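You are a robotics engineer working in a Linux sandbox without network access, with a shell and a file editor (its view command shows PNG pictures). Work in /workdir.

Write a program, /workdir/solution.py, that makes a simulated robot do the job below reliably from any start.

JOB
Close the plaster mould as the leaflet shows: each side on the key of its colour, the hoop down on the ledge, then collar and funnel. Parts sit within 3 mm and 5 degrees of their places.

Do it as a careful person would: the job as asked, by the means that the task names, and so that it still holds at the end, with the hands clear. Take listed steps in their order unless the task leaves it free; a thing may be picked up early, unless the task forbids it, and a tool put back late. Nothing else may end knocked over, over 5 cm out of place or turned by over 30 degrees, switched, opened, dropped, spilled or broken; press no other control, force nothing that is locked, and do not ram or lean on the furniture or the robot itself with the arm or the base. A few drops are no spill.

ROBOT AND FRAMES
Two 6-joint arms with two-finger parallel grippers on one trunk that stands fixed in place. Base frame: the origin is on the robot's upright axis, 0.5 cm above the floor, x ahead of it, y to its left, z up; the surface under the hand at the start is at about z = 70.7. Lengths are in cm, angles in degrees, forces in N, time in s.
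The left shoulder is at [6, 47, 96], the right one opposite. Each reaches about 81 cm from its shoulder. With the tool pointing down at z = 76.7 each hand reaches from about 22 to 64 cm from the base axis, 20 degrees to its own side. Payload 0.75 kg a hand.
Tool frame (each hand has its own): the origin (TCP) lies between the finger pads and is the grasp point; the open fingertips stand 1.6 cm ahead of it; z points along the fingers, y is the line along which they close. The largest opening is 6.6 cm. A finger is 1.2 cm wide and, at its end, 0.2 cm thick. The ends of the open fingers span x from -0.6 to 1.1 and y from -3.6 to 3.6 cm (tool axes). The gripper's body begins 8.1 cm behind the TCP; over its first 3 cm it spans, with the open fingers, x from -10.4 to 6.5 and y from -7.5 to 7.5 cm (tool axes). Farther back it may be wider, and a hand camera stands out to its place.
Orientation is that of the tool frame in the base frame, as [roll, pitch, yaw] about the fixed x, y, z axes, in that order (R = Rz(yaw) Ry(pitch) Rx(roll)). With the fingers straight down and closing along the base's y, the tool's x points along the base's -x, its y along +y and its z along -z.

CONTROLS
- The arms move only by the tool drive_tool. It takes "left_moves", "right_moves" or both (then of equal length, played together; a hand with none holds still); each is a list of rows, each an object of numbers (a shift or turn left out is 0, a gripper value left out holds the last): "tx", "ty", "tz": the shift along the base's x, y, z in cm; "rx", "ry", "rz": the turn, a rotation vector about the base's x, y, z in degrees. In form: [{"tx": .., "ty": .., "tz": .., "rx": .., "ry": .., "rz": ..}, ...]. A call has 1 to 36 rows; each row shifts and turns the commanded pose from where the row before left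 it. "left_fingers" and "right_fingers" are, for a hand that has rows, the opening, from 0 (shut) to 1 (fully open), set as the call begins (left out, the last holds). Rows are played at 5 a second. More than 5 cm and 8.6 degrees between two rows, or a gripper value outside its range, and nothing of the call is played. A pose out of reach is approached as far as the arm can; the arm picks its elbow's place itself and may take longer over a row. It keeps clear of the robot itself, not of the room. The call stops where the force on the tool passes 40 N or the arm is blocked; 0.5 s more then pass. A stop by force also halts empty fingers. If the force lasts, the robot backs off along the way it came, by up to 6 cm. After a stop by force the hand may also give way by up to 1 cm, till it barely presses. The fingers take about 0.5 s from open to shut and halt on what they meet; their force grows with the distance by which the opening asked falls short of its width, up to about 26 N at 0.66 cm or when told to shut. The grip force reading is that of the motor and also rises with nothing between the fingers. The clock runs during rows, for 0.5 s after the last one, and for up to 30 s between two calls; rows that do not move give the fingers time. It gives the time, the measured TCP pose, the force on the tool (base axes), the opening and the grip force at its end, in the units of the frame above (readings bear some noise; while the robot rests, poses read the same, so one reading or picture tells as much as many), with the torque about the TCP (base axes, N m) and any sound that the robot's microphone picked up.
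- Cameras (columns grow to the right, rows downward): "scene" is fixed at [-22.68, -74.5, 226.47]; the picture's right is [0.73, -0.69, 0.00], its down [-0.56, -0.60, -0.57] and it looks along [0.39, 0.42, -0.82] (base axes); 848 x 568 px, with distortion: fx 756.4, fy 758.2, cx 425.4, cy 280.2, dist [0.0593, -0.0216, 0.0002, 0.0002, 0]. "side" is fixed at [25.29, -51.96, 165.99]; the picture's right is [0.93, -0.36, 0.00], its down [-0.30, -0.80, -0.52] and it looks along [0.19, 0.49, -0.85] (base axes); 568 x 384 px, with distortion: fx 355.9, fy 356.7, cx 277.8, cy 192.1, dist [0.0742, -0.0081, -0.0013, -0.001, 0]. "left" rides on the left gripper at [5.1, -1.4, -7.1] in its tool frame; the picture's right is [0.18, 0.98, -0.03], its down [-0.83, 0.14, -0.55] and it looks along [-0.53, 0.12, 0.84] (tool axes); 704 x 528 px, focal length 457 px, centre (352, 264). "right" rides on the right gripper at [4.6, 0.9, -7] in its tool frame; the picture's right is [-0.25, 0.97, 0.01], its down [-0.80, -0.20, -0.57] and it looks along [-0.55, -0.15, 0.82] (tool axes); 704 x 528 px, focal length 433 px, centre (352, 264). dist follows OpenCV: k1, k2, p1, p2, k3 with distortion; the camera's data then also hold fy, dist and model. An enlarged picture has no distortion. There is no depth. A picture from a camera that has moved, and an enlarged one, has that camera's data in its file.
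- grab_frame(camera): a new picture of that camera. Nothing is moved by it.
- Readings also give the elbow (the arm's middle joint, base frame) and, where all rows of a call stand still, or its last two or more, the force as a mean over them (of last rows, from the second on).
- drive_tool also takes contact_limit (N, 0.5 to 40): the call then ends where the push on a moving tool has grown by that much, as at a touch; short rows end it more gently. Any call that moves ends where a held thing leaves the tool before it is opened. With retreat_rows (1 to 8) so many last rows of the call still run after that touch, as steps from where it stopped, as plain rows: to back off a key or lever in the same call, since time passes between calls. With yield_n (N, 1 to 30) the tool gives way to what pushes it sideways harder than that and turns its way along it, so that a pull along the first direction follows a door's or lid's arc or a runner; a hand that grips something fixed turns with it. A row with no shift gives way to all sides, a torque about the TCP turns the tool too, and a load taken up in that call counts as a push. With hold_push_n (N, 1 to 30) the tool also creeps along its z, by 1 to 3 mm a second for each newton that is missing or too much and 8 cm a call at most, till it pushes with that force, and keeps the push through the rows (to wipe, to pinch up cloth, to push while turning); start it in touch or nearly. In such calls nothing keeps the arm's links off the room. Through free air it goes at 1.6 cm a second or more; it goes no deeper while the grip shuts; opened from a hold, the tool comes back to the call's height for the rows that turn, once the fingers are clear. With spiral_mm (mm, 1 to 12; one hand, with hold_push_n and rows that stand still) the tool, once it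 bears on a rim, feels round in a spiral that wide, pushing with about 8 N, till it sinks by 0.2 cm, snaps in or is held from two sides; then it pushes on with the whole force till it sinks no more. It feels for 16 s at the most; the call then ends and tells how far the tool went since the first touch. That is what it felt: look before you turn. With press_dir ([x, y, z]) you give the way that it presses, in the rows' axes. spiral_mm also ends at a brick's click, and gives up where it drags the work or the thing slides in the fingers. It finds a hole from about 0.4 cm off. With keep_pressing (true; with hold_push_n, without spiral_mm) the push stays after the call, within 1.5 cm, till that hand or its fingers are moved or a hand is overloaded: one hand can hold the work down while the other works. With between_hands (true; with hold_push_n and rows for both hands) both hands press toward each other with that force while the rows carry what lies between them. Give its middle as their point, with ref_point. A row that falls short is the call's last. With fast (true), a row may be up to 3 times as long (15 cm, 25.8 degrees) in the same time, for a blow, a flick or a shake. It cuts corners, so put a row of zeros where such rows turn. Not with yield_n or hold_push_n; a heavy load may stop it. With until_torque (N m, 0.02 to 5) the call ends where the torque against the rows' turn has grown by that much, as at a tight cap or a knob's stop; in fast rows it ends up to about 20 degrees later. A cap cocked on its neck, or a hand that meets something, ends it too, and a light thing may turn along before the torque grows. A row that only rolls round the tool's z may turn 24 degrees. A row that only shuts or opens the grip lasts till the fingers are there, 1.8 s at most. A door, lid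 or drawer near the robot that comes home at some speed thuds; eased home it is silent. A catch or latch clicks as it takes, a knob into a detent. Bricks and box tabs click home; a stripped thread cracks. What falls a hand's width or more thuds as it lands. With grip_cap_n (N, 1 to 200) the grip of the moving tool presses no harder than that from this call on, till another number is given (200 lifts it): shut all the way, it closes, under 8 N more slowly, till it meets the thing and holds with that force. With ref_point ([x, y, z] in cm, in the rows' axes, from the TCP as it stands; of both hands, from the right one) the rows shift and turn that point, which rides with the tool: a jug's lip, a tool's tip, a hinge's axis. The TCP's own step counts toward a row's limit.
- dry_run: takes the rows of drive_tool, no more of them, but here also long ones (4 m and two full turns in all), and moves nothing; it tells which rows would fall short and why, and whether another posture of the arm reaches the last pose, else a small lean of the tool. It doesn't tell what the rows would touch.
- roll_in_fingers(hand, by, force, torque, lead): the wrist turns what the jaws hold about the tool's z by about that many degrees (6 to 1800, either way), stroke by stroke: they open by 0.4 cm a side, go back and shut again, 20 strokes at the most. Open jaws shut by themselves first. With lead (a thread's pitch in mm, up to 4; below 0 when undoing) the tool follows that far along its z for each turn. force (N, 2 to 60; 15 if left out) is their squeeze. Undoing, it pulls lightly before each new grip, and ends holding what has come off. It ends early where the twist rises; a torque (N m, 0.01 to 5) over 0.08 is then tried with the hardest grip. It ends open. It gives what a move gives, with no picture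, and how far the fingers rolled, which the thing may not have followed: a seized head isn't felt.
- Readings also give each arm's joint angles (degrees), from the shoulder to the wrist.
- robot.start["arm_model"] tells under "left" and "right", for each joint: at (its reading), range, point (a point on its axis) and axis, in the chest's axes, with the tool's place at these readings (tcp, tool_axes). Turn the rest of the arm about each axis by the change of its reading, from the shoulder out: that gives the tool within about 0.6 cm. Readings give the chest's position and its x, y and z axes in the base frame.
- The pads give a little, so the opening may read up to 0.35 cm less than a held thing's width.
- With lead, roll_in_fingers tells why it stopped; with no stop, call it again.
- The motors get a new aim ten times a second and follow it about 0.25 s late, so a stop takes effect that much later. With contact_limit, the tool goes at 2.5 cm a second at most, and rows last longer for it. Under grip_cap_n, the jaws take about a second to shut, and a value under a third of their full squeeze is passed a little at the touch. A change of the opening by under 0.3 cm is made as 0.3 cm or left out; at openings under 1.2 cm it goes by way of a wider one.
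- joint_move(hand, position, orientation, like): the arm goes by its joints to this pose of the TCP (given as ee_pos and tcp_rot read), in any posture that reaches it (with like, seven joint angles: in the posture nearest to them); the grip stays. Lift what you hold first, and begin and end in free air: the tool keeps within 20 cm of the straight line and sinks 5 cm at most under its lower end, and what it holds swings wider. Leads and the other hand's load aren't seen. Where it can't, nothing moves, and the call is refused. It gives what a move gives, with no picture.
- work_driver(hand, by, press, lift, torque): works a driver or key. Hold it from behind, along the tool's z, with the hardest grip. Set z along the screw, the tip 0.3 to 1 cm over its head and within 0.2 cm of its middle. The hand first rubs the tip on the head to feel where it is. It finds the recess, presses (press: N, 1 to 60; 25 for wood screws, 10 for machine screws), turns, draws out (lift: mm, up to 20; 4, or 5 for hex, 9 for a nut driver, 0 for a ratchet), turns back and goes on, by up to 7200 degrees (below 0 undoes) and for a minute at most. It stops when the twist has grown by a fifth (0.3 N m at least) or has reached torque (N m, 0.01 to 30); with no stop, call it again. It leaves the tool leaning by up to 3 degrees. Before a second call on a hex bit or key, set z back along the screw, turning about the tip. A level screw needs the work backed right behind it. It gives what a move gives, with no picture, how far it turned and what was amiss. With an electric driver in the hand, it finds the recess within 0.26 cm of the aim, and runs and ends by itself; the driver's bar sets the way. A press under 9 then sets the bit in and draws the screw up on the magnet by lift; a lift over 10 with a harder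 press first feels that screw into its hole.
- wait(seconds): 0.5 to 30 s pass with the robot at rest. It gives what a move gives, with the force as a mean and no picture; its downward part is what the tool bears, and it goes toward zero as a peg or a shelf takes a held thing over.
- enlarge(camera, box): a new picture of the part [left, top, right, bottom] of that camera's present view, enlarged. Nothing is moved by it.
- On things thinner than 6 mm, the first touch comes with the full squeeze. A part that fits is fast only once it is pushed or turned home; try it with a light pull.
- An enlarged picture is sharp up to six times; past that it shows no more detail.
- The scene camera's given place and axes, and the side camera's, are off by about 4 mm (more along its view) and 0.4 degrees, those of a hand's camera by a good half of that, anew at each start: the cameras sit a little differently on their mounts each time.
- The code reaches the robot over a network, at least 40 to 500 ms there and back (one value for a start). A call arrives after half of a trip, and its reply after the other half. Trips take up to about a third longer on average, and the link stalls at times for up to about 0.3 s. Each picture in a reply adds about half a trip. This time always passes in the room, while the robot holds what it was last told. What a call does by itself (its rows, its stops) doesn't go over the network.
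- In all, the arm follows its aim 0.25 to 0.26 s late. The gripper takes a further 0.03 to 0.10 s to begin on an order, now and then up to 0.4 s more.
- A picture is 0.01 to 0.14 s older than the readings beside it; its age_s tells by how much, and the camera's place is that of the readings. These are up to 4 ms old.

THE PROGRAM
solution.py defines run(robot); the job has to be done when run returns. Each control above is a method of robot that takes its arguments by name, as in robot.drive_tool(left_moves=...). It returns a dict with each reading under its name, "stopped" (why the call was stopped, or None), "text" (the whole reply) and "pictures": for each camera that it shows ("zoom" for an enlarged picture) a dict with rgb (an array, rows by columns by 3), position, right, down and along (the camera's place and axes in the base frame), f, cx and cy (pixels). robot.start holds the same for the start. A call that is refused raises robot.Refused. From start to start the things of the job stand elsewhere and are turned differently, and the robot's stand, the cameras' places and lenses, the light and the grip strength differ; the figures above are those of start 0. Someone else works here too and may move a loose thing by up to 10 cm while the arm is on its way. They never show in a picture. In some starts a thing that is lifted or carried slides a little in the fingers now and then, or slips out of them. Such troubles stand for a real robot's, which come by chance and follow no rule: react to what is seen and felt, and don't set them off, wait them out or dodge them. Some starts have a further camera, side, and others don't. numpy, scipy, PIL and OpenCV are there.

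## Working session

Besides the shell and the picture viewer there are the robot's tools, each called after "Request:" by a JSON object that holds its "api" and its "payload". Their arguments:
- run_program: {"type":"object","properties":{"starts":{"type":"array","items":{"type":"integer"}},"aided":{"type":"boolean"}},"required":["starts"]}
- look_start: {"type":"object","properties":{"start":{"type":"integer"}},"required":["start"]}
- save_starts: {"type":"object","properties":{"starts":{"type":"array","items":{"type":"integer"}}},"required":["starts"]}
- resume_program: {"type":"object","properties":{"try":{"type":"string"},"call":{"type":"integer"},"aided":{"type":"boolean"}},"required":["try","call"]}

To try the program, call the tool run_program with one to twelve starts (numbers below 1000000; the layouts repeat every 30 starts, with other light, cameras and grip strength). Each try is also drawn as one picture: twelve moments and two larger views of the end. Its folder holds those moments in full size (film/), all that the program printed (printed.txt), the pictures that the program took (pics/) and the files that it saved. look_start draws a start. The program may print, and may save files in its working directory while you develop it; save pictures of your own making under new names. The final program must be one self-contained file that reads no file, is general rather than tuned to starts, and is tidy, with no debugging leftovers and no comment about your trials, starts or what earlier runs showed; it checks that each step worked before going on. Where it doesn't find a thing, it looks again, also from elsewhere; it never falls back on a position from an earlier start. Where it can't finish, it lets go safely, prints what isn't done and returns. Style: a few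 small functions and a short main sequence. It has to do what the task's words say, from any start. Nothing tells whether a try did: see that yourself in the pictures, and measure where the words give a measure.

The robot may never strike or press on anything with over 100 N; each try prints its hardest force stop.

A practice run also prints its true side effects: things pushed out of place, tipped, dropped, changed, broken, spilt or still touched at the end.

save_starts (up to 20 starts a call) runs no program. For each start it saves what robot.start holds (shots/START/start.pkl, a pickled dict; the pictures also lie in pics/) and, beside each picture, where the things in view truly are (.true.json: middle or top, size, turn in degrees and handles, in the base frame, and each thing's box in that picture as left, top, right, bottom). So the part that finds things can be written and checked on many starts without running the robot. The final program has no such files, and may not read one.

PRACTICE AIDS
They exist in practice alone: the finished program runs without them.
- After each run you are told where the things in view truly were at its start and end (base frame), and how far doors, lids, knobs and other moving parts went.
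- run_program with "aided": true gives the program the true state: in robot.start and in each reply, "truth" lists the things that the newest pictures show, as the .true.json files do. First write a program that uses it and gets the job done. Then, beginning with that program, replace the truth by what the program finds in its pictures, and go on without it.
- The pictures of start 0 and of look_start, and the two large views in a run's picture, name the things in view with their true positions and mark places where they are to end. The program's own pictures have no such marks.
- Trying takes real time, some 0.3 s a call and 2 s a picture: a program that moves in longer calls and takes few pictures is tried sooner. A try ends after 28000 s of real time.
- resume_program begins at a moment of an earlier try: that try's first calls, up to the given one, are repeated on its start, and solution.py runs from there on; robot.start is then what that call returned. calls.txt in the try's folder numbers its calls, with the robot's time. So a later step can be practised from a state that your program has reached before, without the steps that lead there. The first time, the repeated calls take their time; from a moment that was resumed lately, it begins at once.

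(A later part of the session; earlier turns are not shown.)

Request:
{"api": "run_program", "payload": {"starts": [92,93,94,97,102,103,105,106,110,111,115,117], "aided": true}}

```text
start 92: the program ran to its end; ended at 54 s after 30 calls; force stops 0; side effects: none; picture: runs/010_start92/film.png
truly, at the start (base frame, cm): red-striped mould side middle [48.2, -14.3, 76.2], turned -168.0 degrees; blue-striped mould side middle [47.4, 8.4, 75.9], turned -90.0 degrees; green-striped mould side middle [48.2, 17.5, 75.9], turned 73.0 degrees; black-striped mould side middle [56.6, -16.6, 76.2], turned 177.0 degrees; mould hoop middle [62.1, 36.6, 73.1], turned -79.0 degrees; mould collar middle [63.7, -28.7, 73.5], turned -39.0 degrees; slip funnel middle [46.0, -29.2, 74.9], turned -10.0 degrees; mould foot middle [60.8, 3.7, 73.8], turned -97.0 degrees; grey project board middle [60.8, 3.7, 71.7], turned -97.0 degrees; middle desk unit top drawer middle [55.8, 4.8, 60.3], slid to 0.0 (shut 0.0, open 31.3)
truly, at the end (base frame, cm): red-striped mould side middle [48.2, -14.3, 76.2], turned -168.0 degrees; blue-striped mould side middle [47.4, 8.4, 75.9], turned -90.0 degrees; green-striped mould side middle [48.2, 17.5, 75.9], turned 73.0 degrees; black-striped mould side middle [56.6, -16.6, 76.2], turned 177.0 degrees; mould hoop middle [62.1, 36.6, 73.1], turned -79.0 degrees; mould collar middle [63.7, -28.7, 73.5], turned -39.0 degrees; slip funnel middle [46.0, -29.2, 74.9], turned -10.0 degrees; mould foot middle [60.8, 3.7, 73.8], turned -97.0 degrees; grey project board middle [60.8, 3.7, 71.7], turned -97.0 degrees
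truly, parts that move: middle desk unit top drawer slides from 0 (shut) to 313 (open) mm: 0 at the start, 0 to 0 on the way, 0 at the end

start 93: the program ran to its end; ended at 51 s after 30 calls; force stops 0; side effects: none; picture: runs/010_start93/film.png
truly, at the start (base frame, cm): red-striped mould side middle [47.5, -6.0, 77.2], turned 87.0 degrees; blue-striped mould side middle [65.9, 23.2, 77.2], turned -6.0 degrees; green-striped mould side middle [57.3, -10.3, 77.2], turned -101.0 degrees; black-striped mould side middle [53.3, 17.1, 77.2], turned -40.0 degrees; mould hoop middle [51.7, 33.2, 73.8], turned -31.0 degrees; mould collar middle [62.3, -27.2, 74.3], turned 168.0 degrees; slip funnel middle [45.6, -18.8, 75.8], turned -16.0 degrees; mould foot middle [58.6, 5.8, 74.6], turned -93.0 degrees; grey project board middle [58.6, 5.8, 72.4], turned -93.0 degrees
truly, at the end (base frame, cm): red-striped mould side middle [47.5, -6.0, 77.2], turned 87.0 degrees; blue-striped mould side middle [65.9, 23.2, 77.2], turned -6.0 degrees; green-striped mould side middle [57.3, -10.3, 77.2], turned -101.0 degrees; black-striped mould side middle [53.3, 17.1, 77.2], turned -40.0 degrees; mould hoop middle [51.7, 33.2, 73.8], turned -31.0 degrees; mould collar middle [62.3, -27.2, 74.3], turned 168.0 degrees; slip funnel middle [45.6, -18.8, 75.8], turned -16.0 degrees; mould foot middle [58.6, 5.8, 74.6], turned -93.0 degrees; grey project board middle [58.6, 5.8, 72.4], turned -93.0 degrees

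start 94: the program ran to its end; ended at 48 s after 30 calls; force stops 0; side effects: none; picture: runs/010_start94/film.png
truly, at the start (base frame, cm): red-striped mould side middle [38.3, -18.2, 76.0], turned -36.0 degrees; blue-striped mould side middle [37.6, -33.3, 76.0], turned 93.0 degrees; green-striped mould side middle [42.8, 11.9, 76.0], turned -26.0 degrees; black-striped mould side middle [54.8, 6.8, 76.0], turned 12.0 degrees; mould hoop middle [57.5, 23.7, 72.8], turned -14.0 degrees; mould collar middle [52.6, -38.1, 73.2], turned -4.0 degrees; slip funnel middle [37.1, -48.8, 74.7], turned -32.0 degrees; mould foot middle [50.6, -14.2, 73.6], turned -95.0 degrees; grey project board middle [50.6, -14.2, 71.4], turned -95.0 degrees; leaflet middle [75.8, -18.0, 84.1], turned -95.0 degrees
truly, at the end (base frame, cm): red-striped mould side middle [38.3, -18.2, 76.0], turned -36.0 degrees; blue-striped mould side middle [37.6, -33.3, 76.0], turned 93.0 degrees; green-striped mould side middle [42.8, 11.9, 76.0], turned -26.0 degrees; black-striped mould side middle [54.8, 6.8, 76.0], turned 12.0 degrees; mould hoop middle [57.5, 23.7, 72.8], turned -14.0 degrees; mould collar middle [52.6, -38.1, 73.2], turned -4.0 degrees; slip funnel middle [37.1, -48.8, 74.7], turned -32.0 degrees; mould foot middle [50.6, -14.2, 73.6], turned -95.0 degrees; grey project board middle [50.6, -14.2, 71.4], turned -95.0 degrees

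start 97: the program ran to its end; ended at 51 s after 29 calls; force stops 0; side effects: none; picture: runs/010_start97/film.png
truly, at the start (base frame, cm): red-striped mould side middle [48.4, -10.2, 76.5], turned -90.0 degrees; blue-striped mould side middle [64.4, 8.6, 76.5], turned 80.0 degrees; green-striped mould side middle [35.8, 25.8, 73.3], turned -61.0 degrees; black-striped mould side middle [63.4, 37.9, 76.5], turned -122.0 degrees; mould hoop middle [41.1, 37.2, 73.0], turned 123.0 degrees; mould collar middle [62.0, -6.5, 73.7], turned -75.0 degrees; slip funnel middle [58.7, -23.8, 74.2], turned -70.0 degrees; mould foot middle [57.7, 19.0, 74.0], turned -85.0 degrees; grey project board middle [57.7, 19.0, 71.9], turned -85.0 degrees
truly, at the end (base frame, cm): red-striped mould side middle [48.4, -10.2, 76.5], turned -90.0 degrees; blue-striped mould side middle [64.4, 8.6, 76.5], turned 80.0 degrees; green-striped mould side middle [35.8, 25.8, 73.3], turned -61.0 degrees; black-striped mould side middle [63.4, 37.9, 76.5], turned -122.0 degrees; mould hoop middle [41.1, 37.2, 73.0], turned 123.0 degrees; mould collar middle [62.0, -6.5, 73.7], turned -75.0 degrees; slip funnel middle [58.7, -23.8, 74.2], turned -70.0 degrees; mould foot middle [57.7, 19.0, 74.0], turned -85.0 degrees; grey project board middle [57.7, 19.0, 71.9], turned -85.0 degrees; middle desk unit top drawer middle [52.5, 19.1, 60.4], slid to 0.0 (shut 0.0, open 31.3)
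truly, parts that move: middle desk unit top drawer slides from 0 (shut) to 313 (open) mm: 0 at the start, 0 to 0 on the way, 0 at the end

start 102: the program ran to its end; ended at 47 s after 30 calls; force stops 0; side effects: none; picture: runs/010_start102/film.png
truly, at the start (base frame, cm): red-striped mould side middle [59.3, 27.0, 75.6], turned 134.0 degrees; blue-striped mould side middle [44.5, 27.5, 75.6], turned 139.0 degrees; green-striped mould side middle [49.9, -12.9, 75.6], turned 135.0 degrees; black-striped mould side middle [62.6, -1.8, 75.6], turned 149.0 degrees; mould hoop middle [47.3, 43.8, 72.5], turned 24.0 degrees; mould collar middle [61.4, -14.2, 72.9], turned 94.0 degrees; slip funnel middle [57.3, -29.6, 73.8], turned 149.0 degrees; mould foot middle [54.3, 10.6, 73.2], turned -83.0 degrees; grey project board middle [54.3, 10.6, 71.1], turned -83.0 degrees; middle desk unit top drawer middle [49.1, 10.5, 59.6], slid to 0.0 (shut 0.0, open 31.3)
truly, at the end (base frame, cm): red-striped mould side middle [59.3, 27.0, 75.6], turned 134.0 degrees; blue-striped mould side middle [44.5, 27.5, 75.6], turned 139.0 degrees; green-striped mould side middle [49.9, -12.9, 75.6], turned 135.0 degrees; black-striped mould side middle [62.6, -1.8, 75.6], turned 149.0 degrees; mould hoop middle [47.3, 43.8, 72.5], turned 24.0 degrees; mould collar middle [61.4, -14.2, 72.9], turned 94.0 degrees; slip funnel middle [57.3, -29.6, 73.8], turned 149.0 degrees; mould foot middle [54.3, 10.6, 73.2], turned -83.0 degrees; grey project board middle [54.3, 10.6, 71.1], turned -83.0 degrees
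truly, parts that move: middle desk unit top drawer slides from 0 (shut) to 313 (open) mm: 0 at the start, 0 to 0 on the way, 0 at the end

start 103: the program ran to its end; ended at 56 s after 30 calls; force stops 0; side effects: none; picture: runs/010_start103/film.png
truly, at the start (base frame, cm): red-striped mould side middle [36.3, -17.7, 76.8], turned -153.0 degrees; blue-striped mould side middle [47.1, 6.4, 76.8], turned 80.0 degrees; green-striped mould side middle [34.5, -1.6, 76.8], turned -150.0 degrees; black-striped mould side middle [47.5, -19.3, 76.8], turned -151.0 degrees; mould hoop middle [50.5, 26.5, 73.6], turned 4.0 degrees; mould collar middle [49.1, -29.6, 74.0], turned 127.0 degrees; slip funnel middle [34.7, -30.2, 75.5], turned -121.0 degrees; mould foot middle [45.8, -4.3, 74.4], turned -95.0 degrees; grey project board middle [45.8, -4.3, 72.3], turned -95.0 degrees; leaflet middle [70.1, -4.7, 85.0], turned -96.0 degrees; middle desk unit top drawer middle [40.7, -3.3, 60.8], slid to 0.0 (shut 0.0, open 31.3)
truly, at the end (base frame, cm): red-striped mould side middle [36.3, -17.7, 76.8], turned -153.0 degrees; blue-striped mould side middle [47.1, 6.4, 76.8], turned 80.0 degrees; green-striped mould side middle [34.5, -1.6, 76.8], turned -150.0 degrees; black-striped mould side middle [47.5, -19.3, 76.8], turned -151.0 degrees; mould hoop middle [50.5, 26.5, 73.6], turned 4.0 degrees; mould collar middle [49.1, -29.6, 74.0], turned 127.0 degrees; slip funnel middle [34.7, -30.2, 75.5], turned -121.0 degrees; mould foot middle [45.8, -4.3, 74.4], turned -95.0 degrees; grey project board middle [45.8, -4.3, 72.3], turned -95.0 degrees
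truly, parts that move: middle desk unit top drawer slides from 0 (shut) to 313 (open) mm: 0 at the start, 0 to 0 on the way, 0 at the end

start 105: the program ran to its end; ended at 66 s after 30 calls; force stops 0; side effects: none; picture: runs/010_start105/film.png
truly, at the start (base frame, cm): red-striped mould side middle [50.8, -15.8, 76.1], turned 135.0 degrees; blue-striped mould side middle [66.5, 9.5, 76.1], turned -96.0 degrees; green-striped mould side middle [49.9, 30.3, 76.1], turned -81.0 degrees; black-striped mould side middle [55.4, -40.7, 76.1], turned -79.0 degrees; mould hoop middle [62.0, 31.1, 73.0], turned -6.0 degrees; mould collar middle [68.6, -41.4, 73.2], turned 97.0 degrees; slip funnel middle [54.2, -31.5, 74.9], turned 153.0 degrees; mould foot middle [61.4, -3.3, 73.7], turned -84.0 degrees; grey project board middle [61.4, -3.3, 71.6], turned -84.0 degrees; middle desk unit top drawer middle [56.2, -3.4, 60.1], slid to 0.0 (shut 0.0, open 31.3)
truly, at the end (base frame, cm): red-striped mould side middle [50.8, -15.8, 76.1], turned 135.0 degrees; blue-striped mould side middle [66.5, 9.5, 76.1], turned -96.0 degrees; green-striped mould side middle [49.9, 30.3, 76.1], turned -81.0 degrees; black-striped mould side middle [55.4, -40.7, 76.1], turned -79.0 degrees; mould hoop middle [62.0, 31.1, 73.0], turned -6.0 degrees; mould collar middle [68.6, -41.4, 73.2], turned 97.0 degrees; slip funnel middle [54.2, -31.5, 74.9], turned 153.0 degrees; mould foot middle [61.4, -3.3, 73.7], turned -84.0 degrees; grey project board middle [61.4, -3.3, 71.6], turned -84.0 degrees
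truly, parts that move: middle desk unit top drawer slides from 0 (shut) to 313 (open) mm: 0 at the start, 0 to 0 on the way, 0 at the end

start 106: the program ran to its end; ended at 58 s after 30 calls; force stops 0; side effects: none; picture: runs/010_start106/film.png
truly, at the start (base frame, cm): red-striped mould side middle [46.4, -11.9, 73.3], turned 149.0 degrees; blue-striped mould side middle [65.9, 20.3, 76.5], turned 145.0 degrees; green-striped mould side middle [48.4, 15.4, 76.5], turned 167.0 degrees; black-striped mould side middle [67.2, -8.6, 76.5], turned 91.0 degrees; mould hoop middle [59.5, 40.1, 73.4], turned 161.0 degrees; mould collar middle [62.6, -19.2, 73.8], turned 168.0 degrees; slip funnel middle [60.1, -34.6, 74.2], turned -69.0 degrees; mould foot middle [61.5, 6.1, 74.2], turned -83.0 degrees; grey project board middle [61.5, 6.1, 72.1], turned -83.0 degrees
truly, at the end (base frame, cm): red-striped mould side middle [46.4, -11.9, 73.3], turned 149.0 degrees; blue-striped mould side middle [65.9, 20.3, 76.5], turned 145.0 degrees; green-striped mould side middle [48.4, 15.4, 76.5], turned 167.0 degrees; black-striped mould side middle [67.2, -8.6, 76.5], turned 91.0 degrees; mould hoop middle [59.5, 40.1, 73.4], turned 161.0 degrees; mould collar middle [62.6, -19.2, 73.8], turned 168.0 degrees; slip funnel middle [60.1, -34.6, 74.2], turned -69.0 degrees; mould foot middle [61.5, 6.1, 74.2], turned -83.0 degrees; grey project board middle [61.5, 6.1, 72.1], turned -83.0 degrees

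start 110: the program ran to its end; ended at 58 s after 30 calls; force stops 0; side effects: none; picture: runs/010_start110/film.png
truly, at the start (base frame, cm): red-striped mould side middle [56.5, -16.1, 76.4], turned -131.0 degrees; blue-striped mould side middle [40.1, -11.1, 76.4], turned -9.0 degrees; green-striped mould side middle [73.0, 20.9, 73.1], turned -135.0 degrees; black-striped mould side middle [55.6, 8.6, 76.4], turned 14.0 degrees; mould hoop middle [50.4, 25.6, 73.2], turned 126.0 degrees; mould collar middle [54.6, -25.7, 73.6], turned -34.0 degrees; slip funnel middle [40.1, -41.4, 74.5], turned -53.0 degrees; mould foot middle [50.6, -2.0, 73.9], turned -94.0 degrees; grey project board middle [50.6, -2.0, 71.8], turned -94.0 degrees; middle desk unit top drawer middle [45.5, -1.1, 60.3], slid to 0.0 (shut 0.0, open 31.3)
truly, at the end (base frame, cm): red-striped mould side middle [56.5, -16.1, 76.4], turned -131.0 degrees; blue-striped mould side middle [40.1, -11.1, 76.4], turned -9.0 degrees; green-striped mould side middle [73.0, 20.9, 73.1], turned -135.0 degrees; black-striped mould side middle [55.6, 8.6, 76.4], turned 14.0 degrees; mould hoop middle [50.4, 25.6, 73.2], turned 126.0 degrees; mould collar middle [54.6, -25.7, 73.6], turned -34.0 degrees; slip funnel middle [40.1, -41.4, 74.5], turned -53.0 degrees; mould foot middle [50.6, -2.0, 73.9], turned -94.0 degrees; grey project board middle [50.6, -2.0, 71.8], turned -94.0 degrees
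truly, parts that move: middle desk unit top drawer slides from 0 (shut) to 313 (open) mm: 0 at the start, 0 to 0 on the way, 0 at the end

start 111: the program ran to its end; ended at 48 s after 30 calls; force stops 0; side effects: none; picture: runs/010_start111/film.png
truly, at the start (base frame, cm): red-striped mould side middle [43.5, -18.9, 75.7], turned -120.0 degrees; blue-striped mould side middle [48.8, -12.7, 75.7], turned -89.0 degrees; green-striped mould side middle [62.9, 17.3, 75.7], turned 72.0 degrees; black-striped mould side middle [49.7, 16.6, 75.7], turned -110.0 degrees; mould hoop middle [55.4, 39.7, 72.1], turned 5.0 degrees; mould collar middle [61.7, -24.1, 72.8], turned 141.0 degrees; slip funnel middle [45.0, -39.0, 74.0], turned -109.0 degrees; mould foot middle [58.0, 1.7, 73.1], turned -96.0 degrees; grey project board middle [58.0, 1.7, 70.8], turned -96.0 degrees; middle desk unit top drawer middle [52.9, 2.7, 59.4], slid to 0.0 (shut 0.0, open 31.3)
truly, at the end (base frame, cm): red-striped mould side middle [43.5, -18.9, 75.7], turned -120.0 degrees; blue-striped mould side middle [48.8, -12.7, 75.7], turned -89.0 degrees; green-striped mould side middle [62.9, 17.3, 75.7], turned 72.0 degrees; black-striped mould side middle [49.7, 16.6, 75.7], turned -110.0 degrees; mould hoop middle [55.4, 39.7, 72.1], turned 5.0 degrees; mould collar middle [61.7, -24.1, 72.8], turned 141.0 degrees; slip funnel middle [45.0, -39.0, 74.0], turned -109.0 degrees; mould foot middle [58.0, 1.7, 73.1], turned -96.0 degrees; grey project board middle [58.0, 1.7, 70.8], turned -96.0 degrees
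truly, parts that move: middle desk unit top drawer slides from 0 (shut) to 313 (open) mm: 0 at the start, 0 to 0 on the way, 0 at the end

start 115: the program ran to its end; ended at 50 s after 30 calls; force stops 0; side effects: none; picture: runs/010_start115/film.png
truly, at the start (base frame, cm): red-striped mould side middle [52.0, 14.9, 76.3], turned 118.0 degrees; blue-striped mould side middle [41.2, 13.8, 76.3], turned 162.0 degrees; green-striped mould side middle [36.7, -8.8, 76.3], turned -124.0 degrees; black-striped mould side middle [53.8, -41.7, 73.0], turned -88.0 degrees; mould hoop middle [40.3, 37.8, 73.2], turned -161.0 degrees; mould collar middle [51.6, -21.7, 73.6], turned -176.0 degrees; slip funnel middle [32.8, -32.3, 74.6], turned -85.0 degrees; mould foot middle [47.8, 2.4, 73.9], turned -87.0 degrees; grey project board middle [47.8, 2.4, 71.8], turned -87.0 degrees; middle desk unit top drawer middle [37.2, 2.4, 60.4], slid to 5.5 (shut 0.0, open 31.3); leaflet middle [72.6, -7.6, 84.6], turned -87.0 degrees
truly, at the end (base frame, cm): red-striped mould side middle [52.0, 14.9, 76.3], turned 118.0 degrees; blue-striped mould side middle [41.2, 13.8, 76.3], turned 162.0 degrees; green-striped mould side middle [36.7, -8.8, 76.3], turned -124.0 degrees; black-striped mould side middle [53.8, -41.7, 73.0], turned -88.0 degrees; mould hoop middle [40.3, 37.8, 73.2], turned -161.0 degrees; mould collar middle [51.6, -21.7, 73.6], turned -176.0 degrees; slip funnel middle [32.8, -32.3, 74.6], turned -85.0 degrees; mould foot middle [47.8, 2.4, 73.9], turned -87.0 degrees; grey project board middle [47.8, 2.4, 71.8], turned -87.0 degrees
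truly, parts that move: middle desk unit top drawer slides from 0 (shut) to 313 (open) mm: 55 at the start, 55 to 55 on the way, 55 at the end

start 117: the program ran to its end; ended at 57 s after 30 calls; force stops 0; side effects: none; picture: runs/010_start117/film.png
truly, at the start (base frame, cm): red-striped mould side middle [39.0, -28.1, 76.3], turned 155.0 degrees; blue-striped mould side middle [50.2, 10.8, 76.3], turned 15.0 degrees; green-striped mould side middle [38.2, 5.9, 75.9], turned -58.0 degrees; black-striped mould side middle [58.9, -16.8, 76.3], turned -11.0 degrees; mould hoop middle [47.8, 28.2, 73.2], turned 38.0 degrees; mould collar middle [56.3, -28.8, 73.7], turned 9.0 degrees; slip funnel middle [49.0, -41.7, 74.1], turned 82.0 degrees; mould foot middle [52.4, -1.4, 74.0], turned -94.0 degrees; grey project board middle [52.4, -1.4, 71.9], turned -94.0 degrees; middle desk unit top drawer middle [47.2, -0.6, 60.4], slid to 0.0 (shut 0.0, open 31.3)
truly, at the end (base frame, cm): red-striped mould side middle [39.0, -28.1, 76.3], turned 155.0 degrees; blue-striped mould side middle [50.2, 10.8, 76.3], turned 15.0 degrees; green-striped mould side middle [38.2, 5.9, 75.9], turned -58.0 degrees; black-striped mould side middle [58.9, -16.8, 76.3], turned -11.0 degrees; mould hoop middle [47.8, 28.2, 73.2], turned 38.0 degrees; mould collar middle [56.3, -28.8, 73.7], turned 9.0 degrees; slip funnel middle [49.0, -41.7, 74.1], turned 82.0 degrees; mould foot middle [52.4, -1.4, 74.0], turned -94.0 degrees; grey project board middle [52.4, -1.4, 71.9], turned -94.0 degrees
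truly, parts that move: middle desk unit top drawer slides from 0 (shut) to 313 (open) mm: 0 at the start, 0 to 0 on the way, 0 at the end
```

```bash
cd /workdir && ls -la . dev runs && cat dev/kin.py && cat dev/geo.py
```

```text
.:
total 40
drwxr-xr-x  8 agent agent 4096 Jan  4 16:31 .
drwxr-xr-x 22 root  root  4096 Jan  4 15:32 ..
drwxr-xr-x  3 agent agent 4096 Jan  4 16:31 dev
drwxr-xr-x  2 agent agent 4096 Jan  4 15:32 pics
drwxr-xr-x 27 agent agent 4096 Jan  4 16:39 runs
drwxr-xr-x 42 agent agent 4096 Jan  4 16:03 shots
-rw-r--r--  1 agent agent 1965 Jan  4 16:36 solution.py
drwxr-xr-x  3 agent agent 4096 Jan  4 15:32 start0
-rw-r--r--  1 agent agent  861 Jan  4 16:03 survey.py
drwxr-xr-x  2 agent agent 4096 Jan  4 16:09 v

dev:
total 60
drwxr-xr-x 3 agent agent 4096 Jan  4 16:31 .
drwxr-xr-x 8 agent agent 4096 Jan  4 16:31 ..
drwxr-xr-x 2 agent agent 4096 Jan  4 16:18 __pycache__
-rw-r--r-- 1 agent agent 1791 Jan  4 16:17 dims.json
-rw-r--r-- 1 agent agent 5269 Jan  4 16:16 fitdims.py
-rw-r--r-- 1 agent agent 6598 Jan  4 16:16 geo.py
-rw-r--r-- 1 agent agent 1069 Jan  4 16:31 grip.py
-rw-r--r-- 1 agent agent 2661 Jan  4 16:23 handfit.py
-rw-r--r-- 1 agent agent 1619 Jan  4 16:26 handmodel.py
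-rw-r--r-- 1 agent agent 1696 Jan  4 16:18 kin.py
-rw-r--r-- 1 agent agent  498 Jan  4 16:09 mont.py
-rw-r--r-- 1 agent agent 7602 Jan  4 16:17 state.pkl

runs:
total 108
drwxr-xr-x 27 agent agent 4096 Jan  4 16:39 .
drwxr-xr-x  8 agent agent 4096 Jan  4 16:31 ..
drwxr-xr-x  4 agent agent 4096 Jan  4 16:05 003_start0
drwxr-xr-x  4 agent agent 4096 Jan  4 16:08 004_start1
drwxr-xr-x  4 agent agent 4096 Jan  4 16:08 004_start2
drwxr-xr-x  4 agent agent 4096 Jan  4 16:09 004_start21
drwxr-xr-x  4 agent agent 4096 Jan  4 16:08 004_start25
drwxr-xr-x  4 agent agent 4096 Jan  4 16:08 004_start5
drwxr-xr-x  4 agent agent 4096 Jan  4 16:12 005_start0
drwxr-xr-x  4 agent agent 4096 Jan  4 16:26 006_start0
drwxr-xr-x  4 agent agent 4096 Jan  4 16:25 006_start8
drwxr-xr-x  4 agent agent 4096 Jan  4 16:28 007_start8
drwxr-xr-x  4 agent agent 4096 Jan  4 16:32 008_start8
drwxr-xr-x  4 agent agent 4096 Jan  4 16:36 009_start91
drwxr-xr-x  4 agent agent 4096 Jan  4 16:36 009_start95
drwxr-xr-x  4 agent agent 4096 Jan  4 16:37 010_start102
drwxr-xr-x  4 agent agent 4096 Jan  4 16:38 010_start103
drwxr-xr-x  4 agent agent 4096 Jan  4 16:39 010_start105
drwxr-xr-x  4 agent agent 4096 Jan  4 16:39 010_start106
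drwxr-xr-x  4 agent agent 4096 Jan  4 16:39 010_start110
drwxr-xr-x  4 agent agent 4096 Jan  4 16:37 010_start111
drwxr-xr-x  4 agent agent 4096 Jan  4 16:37 010_start115
drwxr-xr-x  4 agent agent 4096 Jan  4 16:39 010_start117
drwxr-xr-x  4 agent agent 4096 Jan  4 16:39 010_start92
drwxr-xr-x  4 agent agent 4096 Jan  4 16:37 010_start93
drwxr-xr-x  4 agent agent 4096 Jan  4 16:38 010_start94
drwxr-xr-x  4 agent agent 4096 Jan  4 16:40 010_start97
import numpy as np
from scipy.spatial.transform import Rotation as Ro
L1,L2,L3,OFF=30.59,30.0,19.98,np.radians(11.31)
SH={'left':np.array([6,47,96.]),'right':np.array([6,-47,96.])}
def fk(h,q):
    a,b,c=q[:3]
    r=L1*np.sin(b+OFF)+L2*np.sin(b+c); z=L1*np.cos(b+OFF)+L2*np.cos(b+c)
    T=np.eye(4); T[:3,:3]=(Ro.from_euler('ZY',[a,b+c])*Ro.from_euler('ZYZ',q[3:])).as_matrix()
    T[:3,3]=SH[h]+(r*np.cos(a),r*np.sin(a),z)+L3*T[:3,2]; return T
def ik(h,T):
    w=T[:3,3]-L3*T[:3,2]-SH[h]; d=np.linalg.norm(w)
    if d>60.5: return None
    a=np.arctan2(w[1],w[0]); bend=np.arccos((d*d-L1*L1-L2*L2)/(2*L1*L2))
    b=np.arccos(w[2]/d)-np.arctan2(L2*np.sin(bend),L1+L2*np.cos(bend))-OFF; c=bend+OFF
    return np.r_[a,b,c,(Ro.from_euler('ZY',[a,b+c]).inv()*Ro.from_matrix(T[:3,:3])).as_euler('ZYZ')]
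def read(r,h):
    T=np.eye(4); T[:3,:3]=Ro.from_euler('xyz',r[h+'_tcp_rot'],degrees=True).as_matrix(); T[:3,3]=r[h+'_ee_pos']; return T
def joints(r,h):
    q=np.radians(np.delete(r[h+'_joint angles'],2)); return q*(-1,1,1,-1,1,-1) if h=='left' else q
def rows(Ts):
    return [dict(zip(('tx','ty','tz','rx','ry','rz'),map(float,np.r_[B[:3,3]-A[:3,3],Ro.from_matrix(B[:3,:3]@A[:3,:3].T).as_rotvec(degrees=True)]))) for A,B in zip(Ts,Ts[1:])]
class Arm:
    def __init__(s,robot,h): s.robot=robot; s.h=h; s.q=joints(robot.start,h)
    def go(s,q,**kw):
        n=max(1,int(np.abs(q-s.q).sum()/np.radians(7))+1,int(np.abs(q-s.q)[:3].sum()/np.radians(3))+1)
        R=rows([fk(s.h,s.q+(q-s.q)*t) for t in np.linspace(0,1,n+1)])+[{}]; s.q=q.copy()
        for i in range(0,len(R),36): r=s.robot.drive_tool(**{s.h+'_moves':R[i:i+36]},**kw)
        if r['stopped']: print(r['stopped'])
        return r
import numpy as np, cv2
from scipy.spatial.transform import Rotation as Ro
PLASTER,RED,BLUE,GREEN,BLACK,ORANGE,SKY,ANY=range(8)
def unit(v): return v/np.maximum(np.linalg.norm(v,axis=-1,keepdims=True),1e-12)
def pose(p=(0,0,0),r=(0,0,0)):
    T=np.eye(4); T[:3,:3]=Ro.from_rotvec(r).as_matrix(); T[:3,3]=p; return T
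def app(T,P): return P@T[:3,:3].T+T[:3,3]
class Mesh:
    def __init__(s): s.V=[]; s.F=[]; s.C=[]; s.blocks=[]
    def lathe(s,prof,ang,col,closed):
        prof=np.array(prof,float); s.prof=prof; s.half=None if closed else np.radians(ang[-1])
        a=np.radians(ang); K=len(prof); n=len(a)
        s.V+=[(r*np.cos(t),r*np.sin(t),z) for t in a for r,z in prof]
        for i in range(n if closed else n-1):
            j=(i+1)%n
            for k in range(K):
                l=(k+1)%K
                s.F.append([i*K+k,j*K+k,j*K+l,i*K+l]); s.C.append(col(i,k))
        if not closed:
            s.F+=[list(range(K)),list(range(n*K-1,(n-1)*K-1,-1))]; s.C+=[PLASTER]*2
    def block(s,ang,lo,hi,col):
        # lo/hi: (r0,r1,w0,w1,z)
        b=len(s.V); R=Ro.from_euler('z',ang,degrees=True)
        for r0,r1,w0,w1,z in (lo,hi):
            s.V+=list(R.apply([(r0,-w0,z),(r1,-w1,z),(r1,w1,z),(r0,w0,z)]))
        s.blocks.append(len(s.F))
        for f in ([3,2,1,0],[4,5,6,7],[0,1,5,4],[1,2,6,5],[2,3,7,6],[3,0,4,7]):
            s.F.append([b+i for i in f]); s.C.append(col)
D=dict(
 s_r0=2.8,s_r1=3.05,s_r2=3.25,s_r3=3.4,s_r4=3.35,s_r5=3.2,s_R0=6.0,s_R1=6.0,s_zl=3.2,s_R2=5.4,s_R3=5.35,s_zc=7.4,s_R4=5.1,s_H=8.05,s_half=44.8,s_zn=0.9,s_w=6.5,s_rn=4.3,s_ti=3.35,s_to=5.05,
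 a_red=-22.,a_blue=-7.,a_green=7.,a_black=22.,
 f_R=7.0,f_c=0.1,f_H=2.4,f_b0=2.75,f_b1=2.5,f_bH=2.95,k_r0=4.4,k_r1=6.3,k_w0=.5,k_w1=.68,k_t0=4.6,k_t1=6.2,k_v0=.3,k_v1=.42,k_H=3.22,
 h_r=5.5,h_r0=5.6,h_R=6.03,h_H=1.7,e_r=8.35,e_w=.6,e_z0=0.05,e_z1=1.65,
 c_R=5.32,c_H=2.55,c_z=0.7,c_r=2.2,c_rc=2.35,c_zc=2.35,
 n_R=4.55,n_r=4.25,n_H=5.5,n_z1=4.3,n_zi=4.3,n_R2=2.9,n_z2=1.6,n_R3=2.95,n_z3=1.3,n_Rs=2.1,n_rs=1.75,n_ri=2.55,n_z4=1.7,n_z5=1.3)
def mesh(name,d):
    m=Mesh(); g=type('G',(),d)
    full=np.arange(0,360,5.)
    if name in('red','blue','green','black'):
        c=dict(red=RED,blue=BLUE,green=GREEN,black=BLACK)[name]; a=d['a_'+name]
        n0=dict(red=4,blue=7,green=10,black=13)[name]
        ang=np.r_[np.linspace(-g.s_half,a-g.s_w,n0),a,np.linspace(a+g.s_w,g.s_half,17-n0)]
        prof=[(g.s_r0,0),(g.s_rn,0),(g.s_R0,0),(g.s_R0+(g.s_R1-g.s_R0)*g.s_zn/g.s_zl,g.s_zn),(g.s_R1,g.s_zl),(g.s_R2,g.s_zl),(g.s_R3,g.s_zc),(g.s_R4,g.s_H),(g.s_ti,g.s_H),(g.s_r5,g.s_H),(g.s_r4,g.s_H*.8),(g.s_r3,g.s_H*.6),(g.s_r2,g.s_H*.4),(g.s_r1,g.s_H*.2)]
        m.lathe(prof,ang,lambda i,k:PLASTER if i not in(n0-1,n0) else c if k in(3,5,7) else ANY if k in(1,2) else PLASTER,False)
    if name=='foot':
        m.lathe([(.01,0),(g.f_R,0),(g.f_R,g.f_H-g.f_c),(g.f_R-g.f_c,g.f_H),(g.f_b0,g.f_H),(g.f_b1,g.f_bH),(.01,g.f_bH)],full,lambda i,k:PLASTER,True)
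        for n,c,a in(('red',RED,45),('blue',BLUE,135),('green',GREEN,225),('black',BLACK,315)):
            m.block(a+d['a_'+n],(g.k_r0,g.k_r1,g.k_w0,g.k_w1,g.f_H),(g.k_t0,g.k_t1,g.k_v0,g.k_v1,g.k_H),c)
    if name=='hoop':
        m.lathe([(g.h_r0,0),(g.h_R,0),(g.h_R,g.h_H),(g.h_r,g.h_H)],full,lambda i,k:ORANGE,True)
        for a in(90,270): m.block(a,(g.h_R-.1,g.e_r,g.e_w,g.e_w,g.e_z0),(g.h_R-.1,g.e_r,g.e_w,g.e_w,g.e_z1),ORANGE)
    if name=='collar':
        m.lathe([(g.c_r,0),(2.9,0),(3.1,g.c_z),(g.c_R,g.c_z),(g.c_R,g.c_H),(g.c_rc,g.c_H),(g.c_r,g.c_zc)],full,lambda i,k:PLASTER,True)
    if name=='funnel':
        m.lathe([(g.n_rs,0),(g.n_Rs,0),(g.n_Rs,g.n_z3),(g.n_R3,g.n_z3),(g.n_R2,g.n_z2),(g.n_R,g.n_z1),(g.n_R,g.n_H),(g.n_r,g.n_H),(g.n_r,g.n_zi),(g.n_ri,g.n_z4),(g.n_rs,g.n_z5)],full,lambda i,k:SKY,True)
    m.V=np.array(m.V,float); return m
class Shape:
    def __init__(s,m,step=.25):
        V=m.V; N=np.array([unit(np.cross(V[f],np.roll(V[f],-1,0)).sum(0)) for f in m.F]); C=np.array(m.C)
        half={(a,b):i for i,f in enumerate(m.F) for a,b in zip(f,f[1:]+f[:1])}
        E=[]
        for (a,b),i in half.items():
            if a<b:
                L=np.linalg.norm(V[a]-V[b]); n=max(1,round(L/step))
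                if L>.12: E+=[(a,b,i,half[b,a],(k+.5)/n) for k in range(n)]
        E=np.array(E); s.a,s.b,i,j=E[:,:4].T.astype(int); s.t=E[:,4:]
        s.N1,s.N2,s.C1,s.C2=N[i],N[j],C[i],C[j]; s.P=s.points(V); s.T=unit(V[s.b]-V[s.a])
        s.sharp=((s.N1*s.N2).sum(1)<.8)|(s.C1!=s.C2)
        s.half=m.half
        s.planes=[(N[k:k+6],np.array([N[q]@V[m.F[q][0]] for q in range(k,k+6)])) for k in m.blocks]
        im=np.zeros((1000,1000),np.uint8); pr=m.prof.copy(); pr[pr[:,0]<.02,0]=-1
        cv2.fillPoly(im,[np.round((pr+(0,5))*50*16).astype(np.int32)],1,shift=4)
        s.tab=(cv2.distanceTransform(1-im,cv2.DIST_L2,5)-cv2.distanceTransform(im,cv2.DIST_L2,5))/50
    def points(s,V): return V[s.a]*(1-s.t)+V[s.b]*s.t
    def sdf(s,P):
        r=np.hypot(P[...,0],P[...,1])
        d=s.tab[np.clip((P[...,2]+5)*50+.5,0,999).astype(int),np.clip(r*50+.5,0,999).astype(int)]
        if s.half: d=np.maximum(d,np.abs(P[...,1])*np.cos(s.half)-P[...,0]*np.sin(s.half))
        for n,o in s.planes: d=np.minimum(d,(P@n.T-o).max(-1))
        return d
    def visible(s,eye):
        v=unit(eye-s.P); f1=(v*s.N1).sum(1); f2=(v*s.N2).sum(1)
        k=np.flatnonzero(((f1>0)!=(f2>0))|((f1>0)&s.sharp))
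        p=s.P[k]+.08*unit(s.N1[k]+s.N2[k])
        ok=s.sdf(p[:,None]+v[k,None]*np.arange(0,14,.15)[:,None]).min(1)>-.01
        return k[ok]
class View:
    def __init__(s,p):
        s.rgb=p['rgb']; s.im=cv2.GaussianBlur(s.rgb.astype(np.float32),(0,0),.8)
        s.T=np.eye(4); s.T[:3,:3]=Ro.from_matrix(np.array([p['right'],p['down'],p['along']]).T).as_matrix(); s.T[:3,3]=p['position']
        s.f=p['f']; s.c=np.array([p['cx'],p['cy']])
    def proj(s,X,T=None):
        T=s.T if T is None else T
        q=(X-T[:3,3])@T[:3,:3]; return q[...,:2]/q[...,2:]*s.f+s.c
def search(v,uv,n,L):
    d=np.arange(-L-1,L+2.); t=n[:,::-1]*(1,-1)
    pr=0
    for w in(-2,0,2):
        m=(uv[:,None]+w*t[:,None]+n[:,None]*d[:,None]).astype(np.float32)
        pr=pr+cv2.remap(v.im,m[...,0],m[...,1],cv2.INTER_LINEAR,borderMode=cv2.BORDER_REPLICATE)/3
    g=np.linalg.norm(pr[:,2:]-pr[:,:-2],axis=2); d=d[1:-1]
    pk=np.zeros_like(g,bool); pk[:,1:-1]=(g[:,1:-1]>=g[:,2:])&(g[:,1:-1]>g[:,:-2])
    sc=pk*g**2/(g**2+15**2)*np.exp(-.5*(d/(L/2))**2)
    k=np.clip(sc.argmax(1),1,len(d)-2); i=np.arange(len(k))
    a,b,c=g[i,k-1],g[i,k],g[i,k+1]
    return d[k]+np.clip(.5*(a-c)/np.minimum(a-2*b+c,-1e-6),-.5,.5), pk[i,k]*b**2/(b**2+15**2)
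```

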